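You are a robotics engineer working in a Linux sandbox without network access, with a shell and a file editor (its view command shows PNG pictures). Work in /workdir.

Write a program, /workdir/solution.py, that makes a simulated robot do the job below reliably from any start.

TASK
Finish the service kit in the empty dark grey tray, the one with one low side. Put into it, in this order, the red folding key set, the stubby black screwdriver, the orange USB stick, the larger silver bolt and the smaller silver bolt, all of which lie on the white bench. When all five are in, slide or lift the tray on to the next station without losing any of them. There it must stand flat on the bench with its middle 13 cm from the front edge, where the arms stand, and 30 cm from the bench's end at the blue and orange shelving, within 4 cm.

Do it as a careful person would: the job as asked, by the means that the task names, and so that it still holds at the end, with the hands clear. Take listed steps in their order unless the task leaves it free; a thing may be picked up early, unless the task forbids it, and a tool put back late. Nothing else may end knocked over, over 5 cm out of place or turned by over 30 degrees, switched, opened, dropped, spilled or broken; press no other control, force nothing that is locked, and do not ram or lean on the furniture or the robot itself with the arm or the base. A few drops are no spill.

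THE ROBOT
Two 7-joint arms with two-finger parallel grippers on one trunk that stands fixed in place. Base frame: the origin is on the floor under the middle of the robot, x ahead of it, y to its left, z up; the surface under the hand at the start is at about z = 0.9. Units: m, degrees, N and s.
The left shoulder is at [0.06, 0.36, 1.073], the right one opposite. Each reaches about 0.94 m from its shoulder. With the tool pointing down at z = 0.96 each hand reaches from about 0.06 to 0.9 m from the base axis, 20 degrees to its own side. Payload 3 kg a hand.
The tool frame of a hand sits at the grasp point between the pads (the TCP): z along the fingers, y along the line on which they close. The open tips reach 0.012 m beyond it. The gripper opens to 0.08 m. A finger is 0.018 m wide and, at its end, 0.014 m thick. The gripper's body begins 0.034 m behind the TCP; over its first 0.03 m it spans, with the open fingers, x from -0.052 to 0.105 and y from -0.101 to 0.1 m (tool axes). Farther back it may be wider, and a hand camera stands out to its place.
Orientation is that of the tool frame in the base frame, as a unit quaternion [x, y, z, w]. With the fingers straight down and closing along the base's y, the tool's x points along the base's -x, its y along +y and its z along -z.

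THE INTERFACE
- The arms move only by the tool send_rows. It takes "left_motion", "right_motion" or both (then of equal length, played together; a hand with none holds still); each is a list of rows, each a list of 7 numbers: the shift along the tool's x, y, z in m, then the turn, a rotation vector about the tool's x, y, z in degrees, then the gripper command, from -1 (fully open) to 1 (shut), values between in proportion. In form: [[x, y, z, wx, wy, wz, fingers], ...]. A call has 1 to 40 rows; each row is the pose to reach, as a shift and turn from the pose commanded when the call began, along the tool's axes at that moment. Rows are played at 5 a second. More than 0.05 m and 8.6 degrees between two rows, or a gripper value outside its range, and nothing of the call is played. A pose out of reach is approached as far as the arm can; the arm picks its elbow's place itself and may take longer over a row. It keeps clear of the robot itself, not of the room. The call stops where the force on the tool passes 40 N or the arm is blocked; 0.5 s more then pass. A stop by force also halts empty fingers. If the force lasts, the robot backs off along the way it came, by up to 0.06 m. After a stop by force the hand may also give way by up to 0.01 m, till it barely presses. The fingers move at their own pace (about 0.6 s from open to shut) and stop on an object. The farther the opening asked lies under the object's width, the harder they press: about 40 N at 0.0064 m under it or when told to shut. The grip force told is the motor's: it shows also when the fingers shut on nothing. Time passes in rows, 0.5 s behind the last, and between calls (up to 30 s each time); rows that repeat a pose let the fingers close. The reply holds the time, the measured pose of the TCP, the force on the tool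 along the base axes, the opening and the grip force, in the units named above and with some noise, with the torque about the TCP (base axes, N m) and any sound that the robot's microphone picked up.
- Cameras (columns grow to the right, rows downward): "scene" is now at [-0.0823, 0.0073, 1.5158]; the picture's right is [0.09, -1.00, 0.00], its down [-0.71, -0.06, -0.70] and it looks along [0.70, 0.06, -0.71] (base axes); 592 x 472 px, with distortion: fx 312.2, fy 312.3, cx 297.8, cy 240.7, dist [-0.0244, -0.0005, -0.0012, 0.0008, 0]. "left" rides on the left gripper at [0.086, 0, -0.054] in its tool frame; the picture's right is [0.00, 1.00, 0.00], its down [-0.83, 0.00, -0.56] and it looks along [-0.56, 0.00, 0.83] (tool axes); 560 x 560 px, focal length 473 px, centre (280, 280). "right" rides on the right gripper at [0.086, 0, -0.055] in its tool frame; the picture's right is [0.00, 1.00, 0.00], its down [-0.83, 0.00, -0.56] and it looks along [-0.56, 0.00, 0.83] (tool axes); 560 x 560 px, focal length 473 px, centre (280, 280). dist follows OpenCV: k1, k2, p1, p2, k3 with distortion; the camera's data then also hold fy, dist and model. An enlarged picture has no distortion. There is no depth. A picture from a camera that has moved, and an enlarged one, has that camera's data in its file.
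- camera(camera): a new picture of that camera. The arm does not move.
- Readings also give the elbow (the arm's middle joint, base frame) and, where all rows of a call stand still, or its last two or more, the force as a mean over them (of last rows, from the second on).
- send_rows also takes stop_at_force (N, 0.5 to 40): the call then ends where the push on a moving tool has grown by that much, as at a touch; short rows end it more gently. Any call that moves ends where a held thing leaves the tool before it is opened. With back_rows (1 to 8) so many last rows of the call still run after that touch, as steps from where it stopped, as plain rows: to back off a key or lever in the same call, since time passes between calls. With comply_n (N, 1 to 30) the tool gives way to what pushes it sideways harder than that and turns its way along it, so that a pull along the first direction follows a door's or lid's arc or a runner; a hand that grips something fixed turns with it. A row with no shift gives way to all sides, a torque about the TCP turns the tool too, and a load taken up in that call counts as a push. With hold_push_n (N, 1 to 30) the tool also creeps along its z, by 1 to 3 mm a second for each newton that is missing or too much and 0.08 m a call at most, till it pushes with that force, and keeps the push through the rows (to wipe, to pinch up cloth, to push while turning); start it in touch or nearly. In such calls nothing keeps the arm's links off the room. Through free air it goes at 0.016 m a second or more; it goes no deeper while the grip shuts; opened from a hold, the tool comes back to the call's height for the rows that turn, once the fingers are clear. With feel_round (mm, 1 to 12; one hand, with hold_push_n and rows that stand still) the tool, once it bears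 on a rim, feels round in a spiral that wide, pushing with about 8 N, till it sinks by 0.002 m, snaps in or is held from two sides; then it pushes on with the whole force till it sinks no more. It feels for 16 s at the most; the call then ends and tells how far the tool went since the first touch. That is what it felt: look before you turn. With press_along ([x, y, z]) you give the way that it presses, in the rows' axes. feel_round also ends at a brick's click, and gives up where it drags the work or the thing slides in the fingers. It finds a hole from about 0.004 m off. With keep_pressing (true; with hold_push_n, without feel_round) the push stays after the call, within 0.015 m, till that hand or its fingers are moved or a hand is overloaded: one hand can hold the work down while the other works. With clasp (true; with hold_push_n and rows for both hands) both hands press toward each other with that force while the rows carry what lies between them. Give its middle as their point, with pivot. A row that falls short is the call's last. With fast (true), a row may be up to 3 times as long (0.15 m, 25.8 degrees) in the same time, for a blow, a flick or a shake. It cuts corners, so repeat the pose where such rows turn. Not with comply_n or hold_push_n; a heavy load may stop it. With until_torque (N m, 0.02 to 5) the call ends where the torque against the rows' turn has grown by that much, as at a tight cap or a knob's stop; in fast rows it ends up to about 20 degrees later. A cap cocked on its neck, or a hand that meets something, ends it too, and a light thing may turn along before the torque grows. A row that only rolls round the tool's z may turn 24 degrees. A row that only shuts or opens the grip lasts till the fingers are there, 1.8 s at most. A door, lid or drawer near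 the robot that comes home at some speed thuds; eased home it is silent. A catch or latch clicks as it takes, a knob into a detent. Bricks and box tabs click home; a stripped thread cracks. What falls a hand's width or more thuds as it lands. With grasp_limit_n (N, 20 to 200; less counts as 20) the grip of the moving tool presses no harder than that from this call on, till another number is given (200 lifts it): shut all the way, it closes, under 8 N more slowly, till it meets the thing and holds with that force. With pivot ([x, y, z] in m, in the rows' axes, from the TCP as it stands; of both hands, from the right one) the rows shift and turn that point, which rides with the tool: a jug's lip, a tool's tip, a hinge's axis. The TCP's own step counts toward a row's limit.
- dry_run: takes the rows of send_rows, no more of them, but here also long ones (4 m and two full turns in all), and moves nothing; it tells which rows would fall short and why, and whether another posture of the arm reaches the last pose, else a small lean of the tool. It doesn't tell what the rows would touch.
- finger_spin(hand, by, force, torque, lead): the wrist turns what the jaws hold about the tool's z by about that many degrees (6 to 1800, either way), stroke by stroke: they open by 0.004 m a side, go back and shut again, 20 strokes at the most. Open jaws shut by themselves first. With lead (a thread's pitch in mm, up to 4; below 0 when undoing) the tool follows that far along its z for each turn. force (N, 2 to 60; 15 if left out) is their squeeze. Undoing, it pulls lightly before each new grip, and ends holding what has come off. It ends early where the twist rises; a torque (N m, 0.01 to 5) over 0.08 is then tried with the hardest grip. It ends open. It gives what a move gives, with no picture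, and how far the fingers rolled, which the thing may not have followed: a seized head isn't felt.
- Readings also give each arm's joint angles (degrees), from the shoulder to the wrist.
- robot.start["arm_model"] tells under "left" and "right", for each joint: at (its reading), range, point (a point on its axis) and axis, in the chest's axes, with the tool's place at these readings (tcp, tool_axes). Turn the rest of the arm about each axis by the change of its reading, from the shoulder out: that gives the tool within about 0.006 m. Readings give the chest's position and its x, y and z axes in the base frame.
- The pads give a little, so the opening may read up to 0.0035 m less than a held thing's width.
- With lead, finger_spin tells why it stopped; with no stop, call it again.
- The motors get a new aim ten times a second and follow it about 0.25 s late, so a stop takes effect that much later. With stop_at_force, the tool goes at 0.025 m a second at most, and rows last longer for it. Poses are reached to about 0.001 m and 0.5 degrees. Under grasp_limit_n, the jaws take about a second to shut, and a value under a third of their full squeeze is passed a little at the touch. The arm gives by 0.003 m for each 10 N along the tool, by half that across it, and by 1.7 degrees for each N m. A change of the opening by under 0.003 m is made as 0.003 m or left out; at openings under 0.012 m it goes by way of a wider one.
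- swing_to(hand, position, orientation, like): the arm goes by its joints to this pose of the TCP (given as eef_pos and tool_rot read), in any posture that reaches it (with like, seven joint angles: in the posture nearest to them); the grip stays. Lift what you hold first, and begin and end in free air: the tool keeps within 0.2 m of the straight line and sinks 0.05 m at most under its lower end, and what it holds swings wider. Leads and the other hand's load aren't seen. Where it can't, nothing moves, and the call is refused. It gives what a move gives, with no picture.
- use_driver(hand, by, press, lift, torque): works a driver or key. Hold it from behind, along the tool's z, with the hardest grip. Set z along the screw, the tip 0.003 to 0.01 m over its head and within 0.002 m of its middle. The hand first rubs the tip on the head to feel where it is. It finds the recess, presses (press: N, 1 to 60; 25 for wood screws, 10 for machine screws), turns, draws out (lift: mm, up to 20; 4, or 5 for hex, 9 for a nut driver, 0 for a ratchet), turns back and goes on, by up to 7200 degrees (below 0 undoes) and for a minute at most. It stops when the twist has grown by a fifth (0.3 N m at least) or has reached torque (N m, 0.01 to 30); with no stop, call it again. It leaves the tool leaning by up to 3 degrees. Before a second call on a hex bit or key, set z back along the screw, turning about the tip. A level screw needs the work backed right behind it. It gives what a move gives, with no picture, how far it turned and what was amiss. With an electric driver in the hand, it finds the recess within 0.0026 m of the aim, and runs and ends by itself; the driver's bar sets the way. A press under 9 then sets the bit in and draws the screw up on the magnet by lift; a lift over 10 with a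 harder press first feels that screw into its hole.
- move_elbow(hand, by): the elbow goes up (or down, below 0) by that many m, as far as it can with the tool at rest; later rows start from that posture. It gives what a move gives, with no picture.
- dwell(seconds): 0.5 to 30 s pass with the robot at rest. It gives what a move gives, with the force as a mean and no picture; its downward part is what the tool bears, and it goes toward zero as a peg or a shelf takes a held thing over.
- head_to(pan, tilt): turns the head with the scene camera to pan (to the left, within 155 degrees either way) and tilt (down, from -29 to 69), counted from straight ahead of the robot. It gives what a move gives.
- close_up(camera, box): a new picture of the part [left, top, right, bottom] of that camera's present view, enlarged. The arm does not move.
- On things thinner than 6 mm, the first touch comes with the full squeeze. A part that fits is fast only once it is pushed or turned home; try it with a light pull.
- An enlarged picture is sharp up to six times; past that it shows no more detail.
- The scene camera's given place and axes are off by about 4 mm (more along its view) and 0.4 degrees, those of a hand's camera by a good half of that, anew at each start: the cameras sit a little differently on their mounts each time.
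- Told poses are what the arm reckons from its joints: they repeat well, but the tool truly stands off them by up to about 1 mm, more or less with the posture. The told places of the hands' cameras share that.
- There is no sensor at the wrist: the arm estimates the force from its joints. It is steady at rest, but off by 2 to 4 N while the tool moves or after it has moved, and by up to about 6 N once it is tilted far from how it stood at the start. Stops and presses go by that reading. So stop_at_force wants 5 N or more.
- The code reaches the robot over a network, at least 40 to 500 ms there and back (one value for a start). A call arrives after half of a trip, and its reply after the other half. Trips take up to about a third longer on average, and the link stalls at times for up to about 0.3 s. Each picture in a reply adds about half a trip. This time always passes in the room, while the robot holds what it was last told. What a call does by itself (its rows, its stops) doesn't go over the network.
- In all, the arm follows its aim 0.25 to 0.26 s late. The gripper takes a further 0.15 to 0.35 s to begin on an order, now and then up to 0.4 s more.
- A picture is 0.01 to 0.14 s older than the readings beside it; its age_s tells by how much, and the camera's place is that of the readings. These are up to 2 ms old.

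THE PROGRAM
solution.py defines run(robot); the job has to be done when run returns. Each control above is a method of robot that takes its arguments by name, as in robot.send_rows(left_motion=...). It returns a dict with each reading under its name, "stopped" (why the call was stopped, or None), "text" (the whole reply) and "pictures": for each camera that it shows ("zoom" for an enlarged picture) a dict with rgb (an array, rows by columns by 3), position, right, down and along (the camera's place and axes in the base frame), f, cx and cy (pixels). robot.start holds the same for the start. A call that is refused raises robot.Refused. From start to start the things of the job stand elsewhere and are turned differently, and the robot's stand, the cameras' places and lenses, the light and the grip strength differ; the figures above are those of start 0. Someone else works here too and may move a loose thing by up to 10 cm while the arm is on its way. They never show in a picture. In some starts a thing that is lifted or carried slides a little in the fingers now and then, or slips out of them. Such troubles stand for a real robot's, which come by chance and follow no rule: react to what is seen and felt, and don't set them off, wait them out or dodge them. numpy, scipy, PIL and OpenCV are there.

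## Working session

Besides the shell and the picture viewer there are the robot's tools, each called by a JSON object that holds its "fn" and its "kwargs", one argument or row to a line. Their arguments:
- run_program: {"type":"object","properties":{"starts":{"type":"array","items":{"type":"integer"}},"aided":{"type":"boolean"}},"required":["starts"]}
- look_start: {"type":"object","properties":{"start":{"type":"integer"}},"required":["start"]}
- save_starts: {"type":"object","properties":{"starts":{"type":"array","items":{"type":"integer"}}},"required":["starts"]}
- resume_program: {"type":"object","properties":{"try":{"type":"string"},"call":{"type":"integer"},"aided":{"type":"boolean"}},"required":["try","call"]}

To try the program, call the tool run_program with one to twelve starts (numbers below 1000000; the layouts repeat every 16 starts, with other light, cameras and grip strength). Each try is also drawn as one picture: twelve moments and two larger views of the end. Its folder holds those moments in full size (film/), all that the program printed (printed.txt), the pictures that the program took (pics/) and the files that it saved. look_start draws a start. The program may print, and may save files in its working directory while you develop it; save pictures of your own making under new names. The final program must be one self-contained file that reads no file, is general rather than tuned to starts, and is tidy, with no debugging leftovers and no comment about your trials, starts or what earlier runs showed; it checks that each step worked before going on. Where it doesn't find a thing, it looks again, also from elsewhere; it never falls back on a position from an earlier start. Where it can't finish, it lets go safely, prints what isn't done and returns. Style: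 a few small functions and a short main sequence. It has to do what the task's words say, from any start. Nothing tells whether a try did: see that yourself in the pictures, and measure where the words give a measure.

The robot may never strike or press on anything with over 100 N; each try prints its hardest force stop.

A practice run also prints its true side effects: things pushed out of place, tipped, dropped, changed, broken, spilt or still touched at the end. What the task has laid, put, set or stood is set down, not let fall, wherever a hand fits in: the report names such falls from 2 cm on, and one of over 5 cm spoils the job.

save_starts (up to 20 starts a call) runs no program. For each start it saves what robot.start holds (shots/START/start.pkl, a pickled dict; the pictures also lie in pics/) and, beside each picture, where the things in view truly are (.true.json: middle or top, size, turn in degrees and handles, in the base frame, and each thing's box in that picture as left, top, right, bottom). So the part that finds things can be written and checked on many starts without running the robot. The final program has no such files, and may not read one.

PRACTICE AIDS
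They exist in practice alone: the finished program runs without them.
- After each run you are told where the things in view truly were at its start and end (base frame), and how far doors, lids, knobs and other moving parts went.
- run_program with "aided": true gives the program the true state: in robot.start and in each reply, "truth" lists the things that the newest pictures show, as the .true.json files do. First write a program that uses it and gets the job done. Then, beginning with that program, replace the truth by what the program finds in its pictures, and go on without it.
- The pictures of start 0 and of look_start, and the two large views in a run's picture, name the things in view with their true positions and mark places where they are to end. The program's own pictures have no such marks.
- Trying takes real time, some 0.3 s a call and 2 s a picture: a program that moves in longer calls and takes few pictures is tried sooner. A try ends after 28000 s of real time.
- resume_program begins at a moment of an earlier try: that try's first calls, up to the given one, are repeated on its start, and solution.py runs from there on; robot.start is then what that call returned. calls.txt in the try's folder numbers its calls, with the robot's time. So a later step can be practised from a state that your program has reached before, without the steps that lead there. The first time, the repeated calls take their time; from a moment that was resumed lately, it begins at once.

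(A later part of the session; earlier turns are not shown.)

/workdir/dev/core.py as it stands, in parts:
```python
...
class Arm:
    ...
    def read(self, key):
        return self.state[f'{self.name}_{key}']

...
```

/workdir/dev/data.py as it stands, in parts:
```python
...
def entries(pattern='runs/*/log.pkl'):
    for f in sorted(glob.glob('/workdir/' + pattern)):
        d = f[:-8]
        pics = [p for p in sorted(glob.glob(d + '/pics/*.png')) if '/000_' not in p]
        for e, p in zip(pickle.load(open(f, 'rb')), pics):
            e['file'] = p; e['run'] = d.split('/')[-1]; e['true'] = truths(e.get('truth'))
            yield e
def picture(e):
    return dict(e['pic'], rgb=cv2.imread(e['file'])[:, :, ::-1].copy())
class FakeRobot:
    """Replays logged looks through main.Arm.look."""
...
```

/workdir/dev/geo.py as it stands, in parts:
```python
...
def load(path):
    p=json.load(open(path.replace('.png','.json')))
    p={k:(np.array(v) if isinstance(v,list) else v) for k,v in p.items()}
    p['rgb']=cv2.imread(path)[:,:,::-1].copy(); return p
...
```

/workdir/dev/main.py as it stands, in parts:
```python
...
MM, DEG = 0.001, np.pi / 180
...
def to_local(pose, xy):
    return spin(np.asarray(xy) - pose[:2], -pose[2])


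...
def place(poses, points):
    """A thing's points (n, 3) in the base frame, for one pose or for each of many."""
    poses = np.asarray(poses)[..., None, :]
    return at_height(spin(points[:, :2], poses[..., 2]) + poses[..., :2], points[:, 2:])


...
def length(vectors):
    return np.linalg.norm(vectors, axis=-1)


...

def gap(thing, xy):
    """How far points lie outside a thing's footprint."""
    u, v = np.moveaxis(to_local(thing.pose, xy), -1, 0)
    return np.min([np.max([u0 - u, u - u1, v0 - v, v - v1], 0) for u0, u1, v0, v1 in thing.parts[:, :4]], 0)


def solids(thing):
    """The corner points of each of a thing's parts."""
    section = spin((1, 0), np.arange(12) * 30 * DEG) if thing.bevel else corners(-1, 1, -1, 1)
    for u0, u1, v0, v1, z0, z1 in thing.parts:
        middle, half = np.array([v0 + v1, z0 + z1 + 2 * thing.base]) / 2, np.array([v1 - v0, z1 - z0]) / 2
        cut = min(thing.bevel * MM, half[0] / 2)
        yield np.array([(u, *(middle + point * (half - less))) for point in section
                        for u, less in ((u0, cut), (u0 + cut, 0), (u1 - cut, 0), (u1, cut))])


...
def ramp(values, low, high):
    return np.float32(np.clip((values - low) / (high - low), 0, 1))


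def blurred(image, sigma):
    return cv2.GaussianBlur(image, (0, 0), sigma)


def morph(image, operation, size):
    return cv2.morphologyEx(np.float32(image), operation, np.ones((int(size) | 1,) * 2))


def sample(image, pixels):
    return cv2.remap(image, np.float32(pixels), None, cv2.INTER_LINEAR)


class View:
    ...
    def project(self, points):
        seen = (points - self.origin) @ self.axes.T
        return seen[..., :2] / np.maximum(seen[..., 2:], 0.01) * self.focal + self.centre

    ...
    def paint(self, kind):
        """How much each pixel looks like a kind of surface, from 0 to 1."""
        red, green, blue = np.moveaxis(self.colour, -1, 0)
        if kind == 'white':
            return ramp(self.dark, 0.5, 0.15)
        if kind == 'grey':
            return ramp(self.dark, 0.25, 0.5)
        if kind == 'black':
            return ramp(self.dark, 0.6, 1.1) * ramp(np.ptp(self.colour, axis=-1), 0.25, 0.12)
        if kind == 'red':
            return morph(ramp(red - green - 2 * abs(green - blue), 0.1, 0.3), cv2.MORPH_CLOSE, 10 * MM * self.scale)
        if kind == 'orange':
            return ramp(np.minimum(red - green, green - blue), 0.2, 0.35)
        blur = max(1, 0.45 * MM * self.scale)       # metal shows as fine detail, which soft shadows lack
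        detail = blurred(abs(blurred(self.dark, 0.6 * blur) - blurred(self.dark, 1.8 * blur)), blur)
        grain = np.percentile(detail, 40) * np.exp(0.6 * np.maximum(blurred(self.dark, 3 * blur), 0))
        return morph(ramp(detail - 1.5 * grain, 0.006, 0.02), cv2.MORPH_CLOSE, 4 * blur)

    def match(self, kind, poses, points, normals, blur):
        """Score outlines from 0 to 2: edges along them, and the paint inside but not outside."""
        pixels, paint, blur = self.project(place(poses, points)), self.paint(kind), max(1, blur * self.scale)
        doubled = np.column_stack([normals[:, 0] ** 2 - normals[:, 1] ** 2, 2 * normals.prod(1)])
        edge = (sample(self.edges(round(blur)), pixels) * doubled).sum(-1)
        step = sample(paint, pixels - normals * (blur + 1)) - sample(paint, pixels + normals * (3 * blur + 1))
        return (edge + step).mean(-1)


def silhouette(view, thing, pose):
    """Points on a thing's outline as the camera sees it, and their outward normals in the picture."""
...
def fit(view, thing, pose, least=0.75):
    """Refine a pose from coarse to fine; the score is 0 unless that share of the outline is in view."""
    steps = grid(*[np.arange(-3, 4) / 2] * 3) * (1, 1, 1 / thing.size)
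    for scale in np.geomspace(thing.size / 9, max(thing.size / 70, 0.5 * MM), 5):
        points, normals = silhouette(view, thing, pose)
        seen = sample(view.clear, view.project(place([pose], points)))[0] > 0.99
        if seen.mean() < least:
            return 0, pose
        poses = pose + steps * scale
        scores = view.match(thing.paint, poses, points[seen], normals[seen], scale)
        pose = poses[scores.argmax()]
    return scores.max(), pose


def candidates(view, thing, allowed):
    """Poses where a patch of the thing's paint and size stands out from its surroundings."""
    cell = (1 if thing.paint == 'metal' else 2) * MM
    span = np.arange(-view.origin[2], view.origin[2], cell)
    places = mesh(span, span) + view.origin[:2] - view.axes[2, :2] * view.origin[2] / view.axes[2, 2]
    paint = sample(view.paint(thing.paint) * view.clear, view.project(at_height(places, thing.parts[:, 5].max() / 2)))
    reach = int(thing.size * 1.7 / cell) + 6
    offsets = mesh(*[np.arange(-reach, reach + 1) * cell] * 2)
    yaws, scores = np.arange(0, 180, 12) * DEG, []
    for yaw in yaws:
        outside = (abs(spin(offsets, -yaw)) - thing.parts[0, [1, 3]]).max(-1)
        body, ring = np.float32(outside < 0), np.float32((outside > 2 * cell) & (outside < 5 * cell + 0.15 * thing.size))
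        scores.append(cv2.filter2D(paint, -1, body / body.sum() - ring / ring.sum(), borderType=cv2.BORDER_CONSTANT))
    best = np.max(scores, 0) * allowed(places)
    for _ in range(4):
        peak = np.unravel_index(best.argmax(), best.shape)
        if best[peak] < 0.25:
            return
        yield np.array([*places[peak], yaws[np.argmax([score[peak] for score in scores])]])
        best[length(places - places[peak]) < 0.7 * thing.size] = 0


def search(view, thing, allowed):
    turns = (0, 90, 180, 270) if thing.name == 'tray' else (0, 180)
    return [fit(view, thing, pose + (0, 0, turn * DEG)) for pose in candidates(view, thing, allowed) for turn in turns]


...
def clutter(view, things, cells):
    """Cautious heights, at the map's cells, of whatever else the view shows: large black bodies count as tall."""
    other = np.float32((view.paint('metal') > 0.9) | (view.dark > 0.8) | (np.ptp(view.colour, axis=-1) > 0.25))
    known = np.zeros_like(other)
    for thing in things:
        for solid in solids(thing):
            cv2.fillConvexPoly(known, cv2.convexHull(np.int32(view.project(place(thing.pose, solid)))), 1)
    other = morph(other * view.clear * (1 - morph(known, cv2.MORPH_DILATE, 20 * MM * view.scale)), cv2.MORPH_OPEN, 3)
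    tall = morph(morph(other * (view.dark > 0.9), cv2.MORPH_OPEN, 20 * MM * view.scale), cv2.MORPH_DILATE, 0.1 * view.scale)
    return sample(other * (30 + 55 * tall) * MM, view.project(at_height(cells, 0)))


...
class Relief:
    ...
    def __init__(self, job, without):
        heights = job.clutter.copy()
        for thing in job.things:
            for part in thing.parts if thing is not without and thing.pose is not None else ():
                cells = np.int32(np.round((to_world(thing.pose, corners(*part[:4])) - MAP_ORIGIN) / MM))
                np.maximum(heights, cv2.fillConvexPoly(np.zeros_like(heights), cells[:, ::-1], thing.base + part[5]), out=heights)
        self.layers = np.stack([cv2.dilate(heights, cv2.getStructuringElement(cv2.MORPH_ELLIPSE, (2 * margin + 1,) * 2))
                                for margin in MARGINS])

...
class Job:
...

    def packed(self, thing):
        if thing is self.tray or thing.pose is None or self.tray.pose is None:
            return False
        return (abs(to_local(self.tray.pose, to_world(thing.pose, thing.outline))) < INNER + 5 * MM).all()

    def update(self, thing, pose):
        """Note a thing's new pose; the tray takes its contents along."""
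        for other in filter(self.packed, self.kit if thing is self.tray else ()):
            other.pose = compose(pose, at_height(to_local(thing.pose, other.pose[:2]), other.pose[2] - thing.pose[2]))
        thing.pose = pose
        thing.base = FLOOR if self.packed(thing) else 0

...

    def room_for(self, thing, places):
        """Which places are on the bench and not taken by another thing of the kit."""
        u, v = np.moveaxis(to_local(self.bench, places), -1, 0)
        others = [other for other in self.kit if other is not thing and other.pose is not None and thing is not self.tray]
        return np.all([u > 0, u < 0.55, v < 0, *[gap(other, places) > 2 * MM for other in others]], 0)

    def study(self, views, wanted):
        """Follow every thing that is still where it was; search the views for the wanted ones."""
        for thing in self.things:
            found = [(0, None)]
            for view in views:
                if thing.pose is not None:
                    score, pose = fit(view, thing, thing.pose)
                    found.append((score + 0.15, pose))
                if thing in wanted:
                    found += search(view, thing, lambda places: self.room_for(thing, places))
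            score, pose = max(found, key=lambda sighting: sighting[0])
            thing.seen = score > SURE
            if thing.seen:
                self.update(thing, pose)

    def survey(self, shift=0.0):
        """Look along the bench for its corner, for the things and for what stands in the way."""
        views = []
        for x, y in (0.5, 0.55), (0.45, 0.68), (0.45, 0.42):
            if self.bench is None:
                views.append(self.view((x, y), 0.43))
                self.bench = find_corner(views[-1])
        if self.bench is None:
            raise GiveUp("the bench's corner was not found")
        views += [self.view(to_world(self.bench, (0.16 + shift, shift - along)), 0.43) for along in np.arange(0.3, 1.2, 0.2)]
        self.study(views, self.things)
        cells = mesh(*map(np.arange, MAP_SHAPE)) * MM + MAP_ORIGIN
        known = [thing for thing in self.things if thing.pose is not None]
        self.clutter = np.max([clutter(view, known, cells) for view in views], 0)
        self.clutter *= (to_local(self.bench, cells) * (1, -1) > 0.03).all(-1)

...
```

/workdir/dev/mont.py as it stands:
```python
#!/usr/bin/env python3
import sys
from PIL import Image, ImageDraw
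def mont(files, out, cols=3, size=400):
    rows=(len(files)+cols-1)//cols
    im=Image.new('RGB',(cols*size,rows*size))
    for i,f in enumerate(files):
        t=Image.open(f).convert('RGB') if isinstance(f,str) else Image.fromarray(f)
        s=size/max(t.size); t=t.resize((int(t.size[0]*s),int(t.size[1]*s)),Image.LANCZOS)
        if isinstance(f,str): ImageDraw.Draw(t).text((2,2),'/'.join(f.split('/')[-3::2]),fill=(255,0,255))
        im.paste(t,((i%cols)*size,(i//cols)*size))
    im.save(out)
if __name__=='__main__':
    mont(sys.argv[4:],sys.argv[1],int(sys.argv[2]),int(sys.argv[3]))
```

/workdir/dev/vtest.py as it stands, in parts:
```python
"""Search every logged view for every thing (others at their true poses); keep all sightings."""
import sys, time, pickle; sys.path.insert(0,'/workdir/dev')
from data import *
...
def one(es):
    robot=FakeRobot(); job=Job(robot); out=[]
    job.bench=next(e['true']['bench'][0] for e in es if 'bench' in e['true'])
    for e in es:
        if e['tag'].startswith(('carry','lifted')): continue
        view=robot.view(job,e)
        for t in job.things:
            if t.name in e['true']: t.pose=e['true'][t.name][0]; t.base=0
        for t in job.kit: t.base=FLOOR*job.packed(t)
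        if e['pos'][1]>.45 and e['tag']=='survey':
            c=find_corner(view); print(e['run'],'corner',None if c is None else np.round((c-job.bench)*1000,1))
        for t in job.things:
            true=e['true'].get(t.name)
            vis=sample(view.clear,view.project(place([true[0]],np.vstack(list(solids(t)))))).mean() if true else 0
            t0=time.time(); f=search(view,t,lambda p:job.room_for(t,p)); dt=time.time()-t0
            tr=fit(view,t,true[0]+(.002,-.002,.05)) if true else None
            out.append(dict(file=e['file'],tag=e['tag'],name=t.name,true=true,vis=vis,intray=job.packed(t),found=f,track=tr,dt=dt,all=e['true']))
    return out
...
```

```bash
cd /workdir && cat > dev/show.py <<'E'
import sys,pickle; sys.path.insert(0,'/workdir/dev')
from data import *
from main import *
from mont import mont
_E={}
def getview(file):
    if not _E: _E.update({e['file']:e for e in entries()})
    e=_E[file]; robot=FakeRobot(); job=Job(robot)
    for x in _E.values():
        if x['run']==e['run'] and x['arm']==e['arm'] and x['tag']=='survey' and x is not e: robot.view(job,x); break
    return e,robot.view(job,e),job
def crop(img,view,thing,pose,size=200,pad=1.5,text='',dots=True):
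    pts,n=silhouette(view,thing,pose); px=view.project(place(pose,pts))
    c=(px.max(0)+px.min(0))/2; r=max(np.ptp(px,axis=0).max()/2*pad,25); s=size/(2*r)
    if img.ndim==2: img=np.uint8(np.clip(img,0,1)*255)[...,None].repeat(3,2)
    M=np.array([[s,0,size/2-s*c[0]],[0,s,size/2-s*c[1]]]); im=cv2.warpAffine(img,M,(size,size),flags=cv2.INTER_CUBIC)
    for p in px[::2] if dots else (): cv2.circle(im,tuple(np.int32(np.round(M@[*p,1]))),1,(0,255,0),-1)
    cv2.putText(im,text,(2,12),0,.42,(255,0,255),1); return im
E
cat > /tmp/s.py <<'E'
import sys; sys.path.insert(0,'/workdir/dev')
from show import *
res=pickle.load(open('/tmp/vres.pkl','rb')); fp=[]; ims=[]
for r in res:
    if 'bolt' in r['name']:
        for s,p in r['found']:
            if all(length(p[:2]-r['all'][n][0][:2])>.015 for n in ('larger bolt','smaller bolt') if n in r['all']): fp.append((s,r,p))
fp.sort(key=lambda x:-x[0]); seen=[]
for s,r,p in fp:
    if any(f==r['file'] and length(q[:2]-p[:2])<.02 for f,q in seen): continue
    seen.append((r['file'],p))
    if len(seen)>60: break
    if len(seen)%3==1:
        e,view,job=getview(r['file']); t=[t for t in job.things if t.name==r['name']][0]; ims.append(crop(picture(e)['rgb'],view,t,p,190,2.5,'%.2f'%s))
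rs=[r for r in res if r['name']=='screwdriver' and r['intray'] and r['vis']>.99][::3][:10]; a=[];b=[]
for r in rs:
    e,view,job=getview(r['file']); t=job.kit[1]; a.append(crop(picture(e)['rgb'],view,t,r['true'][0],190,1.4))
    b.append(crop(blurred(view.colour[...,0]-view.colour[...,2],1.5)*4+.5,view,t,r['true'][0],190,1.4,dots=False))
mont(ims[:20]+a+b,'/tmp/m1.png',10,190)
E
python3 /tmp/s.py
```

```text
(no output)
```

View /tmp/m1.png

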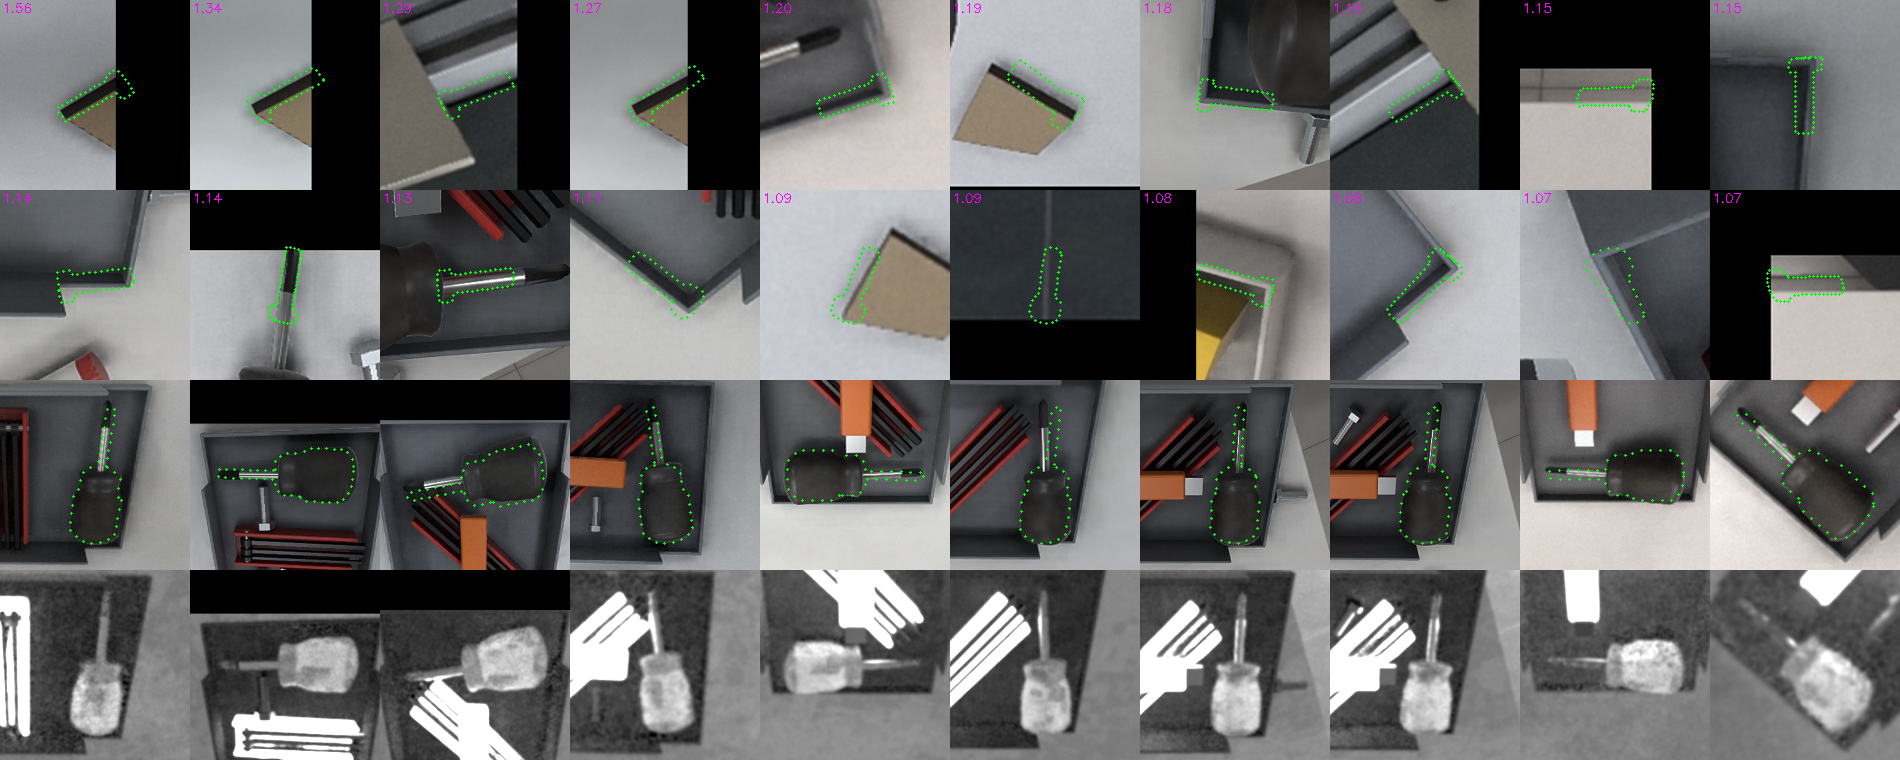

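```bash
cd /workdir && python3 - <<'E'
s=open('dev/main.py').read()
def rep(a,b):
    global s
    assert s.count(a)==1,(s.count(a),a); s=s.replace(a,b)
rep('''        if kind == 'white':''','''        warmth = blurred(red - blue, 1.2)       # the tray's grey is bluish, the screwdriver's black brownish
        if kind == 'white':''')
rep("return ramp(self.dark, 0.25, 0.5)","return ramp(self.dark, 0.2, 0.45) * ramp(warmth, 0, -0.035)")
rep("ramp(self.dark, 0.6, 1.1) * ramp(np.ptp(self.colour, axis=-1), 0.25, 0.12)","ramp(self.dark, 0.6, 1) * ramp(warmth, -0.045, -0.01) * ramp(warmth, 0.3, 0.18)")
rep('''        pose = poses[scores.argmax()]
    return scores.max(), pose
''','''        pose = poses[scores.argmax()]
    if thing.paint == 'metal':      # a bolt has the same ground all round it, which a mere edge hasn't
        around = sample(view.colour + 9, view.project(place([pose], points)) + normals * 4 * MM * view.scale)[0]
        around -= np.median(around, 0)
        return scores.max() * min(1, 0.15 + np.mean((abs(around.mean(1)) < 0.25) & (np.ptp(around, axis=1) < 0.1))), pose
    return scores.max(), pose
''')
rep('''    def match(self, kind''','''    def uncovered(self, things, margin):
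        """Which pixels are neither behind a finger nor near one of the things; the tray's floor doesn't count."""
        cover = np.zeros_like(self.clear)
        for thing in things:
            for solid in list(solids(thing))[thing.name == 'tray':]:
                cv2.fillConvexPoly(cover, cv2.convexHull(np.int32(self.project(place(thing.pose, solid)))), 1)
        return self.clear * (1 - morph(cover, cv2.MORPH_DILATE, 2 * margin * self.scale))

    def match(self, kind''')
rep("def candidates(view, thing, allowed):","def candidates(view, thing, others, bench):")
rep("view.paint(thing.paint) * view.clear,","view.paint(thing.paint) * view.uncovered(others, 2 * MM),")
rep("best = np.max(scores, 0) * allowed(places)","best = np.max(scores, 0) * (to_local(bench, places) * (1, -1) > 0).all(-1)")
rep("def search(view, thing, allowed):","def search(view, thing, others, bench):")
rep("candidates(view, thing, allowed) for","candidates(view, thing, others, bench) for")
a=s.index("    def room_for"); b=s.index("    def study"); s=s[:a]+s[b:]
a=s.index("def gap("); b=s.index("def solids"); s=s[:a]+s[b:]
rep("found += search(view, thing, lambda places: self.room_for(thing, places))","found += search(view, thing, [] if thing is self.tray else self.known(thing), self.bench)")
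rep("    def packed(self, thing):","    def known(self, without=None):\n        return [thing for thing in self.things if thing.pose is not None and thing is not without]\n\n    def packed(self, thing):")
rep("        known = [thing for thing in self.things if thing.pose is not None]\n","")
rep("clutter(view, known, cells)","clutter(view, self.known(), cells)")
rep('''        for thing in job.things:
            for part in thing.parts if thing is not without and thing.pose is not None else ():''','''        for thing in job.known(without):
            for part in thing.parts:''')
a=s.index("    known = np.zeros_like(other)"); b=s.index("    tall = morph(")
s=s[:a]+"    other = morph(other * view.uncovered(things, 10 * MM), cv2.MORPH_OPEN, 3)\n"+s[b:]
rep("def uncovered(self, things, margin):","def uncovered(self, things, margin, floor=False):")
rep("the tray's floor doesn't count.","the tray's floor counts only if asked.")
rep("[thing.name == 'tray':]","[thing.name == 'tray' and not floor:]")
rep("view.uncovered(things, 10 * MM)","view.uncovered(things, 10 * MM, floor=True)")
open('dev/main.py','w').write(s)
E
sed -i 's/search(view,t,lambda p:job.room_for(t,p))/search(view,t,[] if t is job.tray else job.known(t),job.bench)/; s/; print(e\[.run.\],.corner.*$//' dev/vtest.py; time python3 dev/vtest.py && python3 dev/vrep.py
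```

```text
===== tray dt 0.43
 intray 0 n 44 miss 1 score [1.18 1.3  1.49 1.57 1.85] track [1.28 1.37 1.52 1.58 1.86] err [1.75 2.97 3.75] yaw [0.23 2.29]
   miss 006_start73/103_right z,tilt [0. 0.] [ 1.   13.76 91.1 ] track 1.86
   false 1.13 006_start73/125_left [0.54 0.23] larger bolt
   false 0.97 006_start73/062_right [0.52 0.23] key set
   false 0.86 006_start73/122_left [0.52 0.23] key set
   false 0.83 006_start73/039_right [0.54 0.23] tray
===== key set dt 0.22
 intray 0 n 19 miss 1 score [1.52 1.53 1.58 1.62 1.75] track [1.52 1.52 1.58 1.62 1.75] err [1.51 2.63 3.87] yaw [0.32 1.01]
   miss 006_start52/024_left z,tilt [0. 0.] [  1.48   1.45 179.47] track 1.63
 intray 1 n 51 miss 1 score [0.   1.12 1.3  1.48 1.76] track [1.03 1.13 1.33 1.48 1.76] err [1.85 2.87 4.2 ] yaw [ 0.42 12.  ]
   miss 006_start101/029_right z,tilt [0. 0.] [  1.38   2.36 179.39] track 1.51
   false 1.23 006_start34/003_right [ 0.65 -0.26] key set
   false 1.18 006_start101/014_right [ 0.47 -0.36] key set
   false 1.16 006_start94/014_left [0.7  0.07] key set
   false 1.15 006_start17/014_right [ 0.7 -0.1] key set
===== screwdriver dt 0.2
 intray 0 n 35 miss 0 score [1.17 1.24 1.43 1.47 1.61] track [1.23 1.27 1.43 1.47 1.61] err [1.7  3.73 5.78] yaw [0.95 7.25]
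 intray 1 n 31 miss 2 score [1.18 1.24 1.29 1.38 1.53] track [1.01 1.03 1.23 1.32 1.54] err [1.81 3.1  3.64] yaw [1.36 6.48]
   miss 006_start17/085_left z,tilt [0. 0.] [ 1.07  4.   16.11] track 1.04
   miss 006_start73/135_left z,tilt [0. 0.] [ 0.83  3.68 16.1 ] track 1.18
   false 1.04 007_start8/045_right [ 0.74 -0.49] 
   false 0.98 006_start34/057_right [ 0.86 -0.26] 
   false 0.97 007_start8/065_right [ 0.74 -0.42] 
   false 0.95 007_start52/034_right [ 0.79 -0.47] 
===== USB stick dt 0.11
 intray 0 n 23 miss 0 score [1.09 1.1  1.29 1.38 1.57] track [1.09 1.11 1.29 1.38 1.58] err [1.34 2.25 3.61] yaw [0.33 1.55]
 intray 1 n 10 miss 20 score [1.17 1.22 1.3  1.4  1.49] track [0.1  0.21 1.16 1.28 1.49] err [2.37 5.93 6.7 ] yaw [0.25 6.1 ]
   miss 006_start101/112_right z,tilt [ 0.02 90.  ] [1.29 8.49 0.82] track 1.30
   miss 005_start8/093_right z,tilt [ 0.02 90.  ] [1.23 8.7  1.25] track 1.25
   miss 006_start94/118_left z,tilt [  0. 107.] [  1.09   3.6  171.94] track 1.07
   false 0.88 005_start8/113_left [ 0.71 -0.01] USB stick
   false 0.4 006_start101/112_right [ 0.58 -0.06] tray
   false 0.28 006_start101/116_left [ 0.59 -0.07] tray
   false 0.0 006_start101/003_right [0.75 0.05] USB stick
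===== larger bolt dt 0.39
 intray 0 n 14 miss 6 score [1.   1.05 1.2  1.35 1.53] track [0.99 1.   1.13 1.3  1.54] err [1.37 2.87 6.36] yaw [0.81 3.28]
   miss 006_start52/003_right z,tilt [0. 0.] [  0.82 113.97 159.  ] track 1.13
   miss 005_start8/006_right z,tilt [0. 0.] [  0.72 223.57  56.89] track 1.22
   miss 006_start17/003_right z,tilt [0. 0.] [  0.72 171.82 103.99] track 1.33
 intray 1 n 18 miss 6 score [0.54 0.79 0.93 0.99 1.39] track [0.15 0.22 0.9  0.95 1.39] err [2.24 3.   5.22] yaw [2.33 8.82]
   miss 006_start17/105_right z,tilt [0. 0.] [  1.1  352.45 147.88] track 0.90
   miss 006_start52/155_left z,tilt [0. 0.] [  1.03 177.53  41.23] track 0.94
   miss 005_start8/126_left z,tilt [0. 0.] [  0.93 233.3   86.96] track 0.15
   false 1.1 006_start17/105_right [0.78 0.24] 
   false 1.08 006_start17/085_left [0.79 0.24] 
   false 1.07 006_start73/062_right [0.81 0.41] 
   false 1.03 006_start52/155_left [0.79 0.55] 
===== smaller bolt dt 0.36
 intray 0 n 19 miss 16 score [1.01 1.04 1.16 1.22 1.52] track [0.53 0.71 1.06 1.2  1.52] err [1.79 3.92 4.59] yaw [0.57 4.73]
   miss 006_start73/062_right z,tilt [0. 0.] [  1.13   2.49 176.58] track 1.12
   miss 006_start73/039_right z,tilt [0. 0.] [  1.1    1.95 176.54] track 1.08
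   miss 006_start52/108_left z,tilt [0. 0.] [  1.05 133.91  42.49] track 0.53
 intray 1 n 7 miss 11 score [0.4  0.51 0.8  0.99 1.22] track [0.14 0.19 0.68 0.93 1.23] err [1.27 2.81 3.07] yaw [3.19 4.09]
   miss 005_start8/116_left z,tilt [0. 0.] [ 0.87 93.69 83.26] track 1.23
   miss 006_start73/122_left z,tilt [ 0. 27.] [  0.84 228.54 114.46] track 0.93
   miss 006_start52/153_left z,tilt [-0. 60.] [  0.82 186.77  13.04] track 0.83
   false 1.2 007_start52/066_right [ 0.59 -0.42] screwdriver
   false 1.12 006_start34/057_right [ 0.53 -0.09] larger bolt
   false 1.07 007_start52/048_right [ 0.6  -0.42] screwdriver
   false 1.06 007_start52/046_right [ 0.59 -0.43] screwdriver
real	2m18.879s
user	4m20.472s
sys	0m3.369s
```

```bash
cd /workdir && cat > dev/ed.py <<'E'
class Ed:
    def __init__(s,f='/workdir/dev/main.py'): s.f=f; s.t=open(f).read()
    def rep(s,a,b):
        assert s.t.count(a)==1,(s.t.count(a),a); s.t=s.t.replace(a,b)
    def between(s,a,b,new):
        i=s.t.index(a); j=s.t.index(b,i); s.t=s.t[:i]+new+s.t[j:]
    def __enter__(s): return s
    def __exit__(s,e,*a):
        if e is None: open(s.f,'w').write(s.t)
E
python3 - <<'E'
import sys; sys.path.insert(0,'dev')
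from ed import Ed
with Ed() as e:
    e.rep("return ramp(self.dark, 0.2, 0.45) * ramp(warmth, 0, -0.035)","return morph(ramp(self.dark, 0.2, 0.45) * ramp(warmth, 0, -0.035), cv2.MORPH_CLOSE, 35 * MM * self.scale)")
    e.between("    if thing.paint == 'metal':      # a bolt","def candidates",'''    return scores.max() * (silvery(view, view.project(place([pose], points)), normals) if thing.paint == 'metal' else 1), pose


def silvery(view, outline, normals):
    """A bolt has the same ground all round it, which a mere edge hasn't, and it isn't black."""
    ground = sample(view.colour - 9, outline + normals * 4 * MM * view.scale)[0] + 9
    level = np.median(ground, 0)
    even = np.mean((abs((ground - level).mean(1)) < 0.25) & (np.ptp(ground - level, axis=1) < 0.1))
    black = np.mean(sample(view.dark, outline - normals * 2 * MM * view.scale) + level.mean() > 0.9)
    return min(1, 0.15 + even) * min(1, 1.1 - black)


''')
    e.rep("cell = (1 if thing.paint == 'metal' else 2) * MM","cell, lonely = (1 * MM, 3) if thing.paint == 'metal' else (2 * MM, 1)")
    e.rep("np.float32((outside > 2 * cell) & (outside < 5 * cell + 0.15 * thing.size))","np.float32((outside > 5 * MM) & (outside < 7 * MM + 0.2 * thing.size))")
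    e.rep("body / body.sum() - ring / ring.sum()","body / body.sum() - lonely * ring / ring.sum()")
    e.rep("reach = int(thing.size * 1.7 / cell) + 6","reach = int((1.7 * thing.size + 8 * MM) / cell)")
    e.rep("for _ in range(4):\n        peak","for _ in range(2 + lonely):\n        peak")
E
time python3 dev/vtest.py && python3 dev/vrep.py 4 | grep -v "key set$" | awk '/===== key set/{p=1} /===== larger/{p=0} !p'
cat > /tmp/s.py <<'E'
import sys; sys.path.insert(0,'/workdir/dev')
from show import *
res=pickle.load(open('/tmp/vres.pkl','rb')); fp=[]; ims=[]; ms=[]
for r in res:
    if 'bolt' in r['name']:
        for s,p in r['found']:
            if all(length(p[:2]-r['all'][n][0][:2])>.015 for n in ('larger bolt','smaller bolt') if n in r['all']): fp.append((s,r,p))
        if r['vis']>.99:
            s=max([s for s,p in r['found'] if length(p[:2]-r['true'][0][:2])<.007]+[0]); ms.append((s,r))
fp.sort(key=lambda x:-x[0]); seen=[]
for s,r,p in fp:
    if any(f==r['file'] and length(q[:2]-p[:2])<.02 for f,q in seen): continue
    seen.append((r['file'],p))
    if len(seen)>10: break
    e,view,job=getview(r['file']); t=[t for t in job.things if t.name==r['name']][0]; ims.append(crop(picture(e)['rgb'],view,t,p,190,2.5,'%.2f'%s))
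ms.sort(key=lambda x:x[0])
for s,r in [m for m in ms if not m[1]['intray']][:10]+[m for m in ms if m[1]['intray']][:20:2]:
    e,view,job=getview(r['file']); t=[t for t in job.things if t.name==r['name']][0]; ims.append(crop(picture(e)['rgb'],view,t,r['track'][1],190,2.5,'%.2f tr %.2f'%(s,r['track'][0])))
mont(ims,'/tmp/m1.png',10,190)
E
python3 /tmp/s.py
```

```text
===== tray dt 0.39
 intray 0 n 37 miss 8 score [1.07 1.16 1.31 1.5  1.84] track [1.02 1.06 1.28 1.45 1.84] err [1.9  3.36 3.62] yaw [0.32 2.37]
   miss 006_start101/112_right z,tilt [0. 0.] [  1.19  12.48 179.13] track 1.12
   miss 006_start101/053_right z,tilt [0. 0.] [  1.19  13.38 178.72] track 1.11
   miss 006_start34/077_left z,tilt [0. 0.] [  1.17  14.84 179.87] track 1.15
   miss 006_start101/034_right z,tilt [0. 0.] [  1.17  13.46 178.72] track 1.08
   false 0.9 006_start73/125_left [0.54 0.23] larger bolt
   false 0.84 006_start52/165_left [0.59 0.31] USB stick
===== larger bolt dt 0.42
 intray 0 n 17 miss 3 score [1.   1.06 1.17 1.33 1.54] track [0.99 1.   1.12 1.3  1.54] err [1.44 4.12 6.46] yaw [0.42 2.83]
   miss 006_start73/003_right z,tilt [0. 0.] [  1.09   4.18 172.8 ] track 1.00
   miss 006_start52/041_left z,tilt [0. 0.] [  0.82 188.21  15.13] track 1.00
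   miss 006_start52/024_left z,tilt [0. 0.] [  0.42 231.02 165.95] track 1.08
 intray 1 n 19 miss 5 score [0.85 0.87 0.92 0.97 1.39] track [0.15 0.22 0.9  0.95 1.39] err [2.13 2.86 5.23] yaw [2.27 8.8 ]
   miss 006_start52/155_left z,tilt [0. 0.] [  0.95 164.41 124.67] track 0.94
   miss 005_start8/126_left z,tilt [0. 0.] [  0.74   2.83 179.29] track 0.15
   miss 006_start101/116_left z,tilt [0. 0.] [ 0.6  95.54 88.06] track 0.54
   miss 006_start94/097_right z,tilt [ 0. 42.] [  0.6  297.67   5.84] track 0.17
   false 1.04 005_start8/011_left [0.5  0.32] smaller bolt
   false 1.01 006_start52/006_right [ 0.6  -0.39] screwdriver
   false 0.95 006_start52/155_left [0.78 0.53] 
   false 0.94 006_start17/006_right [ 0.71 -0.34] screwdriver
   false 0.87 006_start73/062_right [0.55 0.16] screwdriver
===== smaller bolt dt 0.4
 intray 0 n 26 miss 9 score [1.02 1.05 1.19 1.24 1.52] track [0.53 0.68 1.05 1.2  1.52] err [1.97 4.09 4.64] yaw [0.85 7.57]
   miss 006_start73/062_right z,tilt [0. 0.] [  1.13   2.49 176.54] track 1.07
   miss 006_start101/008_left z,tilt [0. 0.] [  1.11   4.06 175.24] track 0.96
   miss 006_start73/039_right z,tilt [0. 0.] [  1.1    1.95 176.54] track 1.08
   miss 006_start52/108_left z,tilt [0. 0.] [  0.9  134.43 138.89] track 0.53
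 intray 1 n 15 miss 3 score [0.69 0.74 0.84 0.97 1.26] track [0.14 0.19 0.68 0.93 1.23] err [1.85 3.55 5.16] yaw [ 3.55 10.23]
   miss 006_start73/135_left z,tilt [ 0. 27.] [  0.62 144.15 131.74] track 0.14
   miss 006_start17/126_left z,tilt [0. 0.] [ 0.52 83.42 17.07] track 0.59
   miss 006_start73/125_left z,tilt [ 0. 27.] [  0.35 172.08 137.84] track 0.19
   false 1.18 007_start52/066_right [ 0.59 -0.42] screwdriver
   false 1.03 006_start101/006_right [ 0.85 -0.41] 
   false 1.03 006_start34/077_left [0.52 0.16] tray
   false 1.01 005_start8/071_left [ 0.6  -0.02] screwdriver
   false 1.01 006_start94/003_right [0.81 0.03] 
real	2m18.002s
user	4m23.205s
sys	0m3.477s
```

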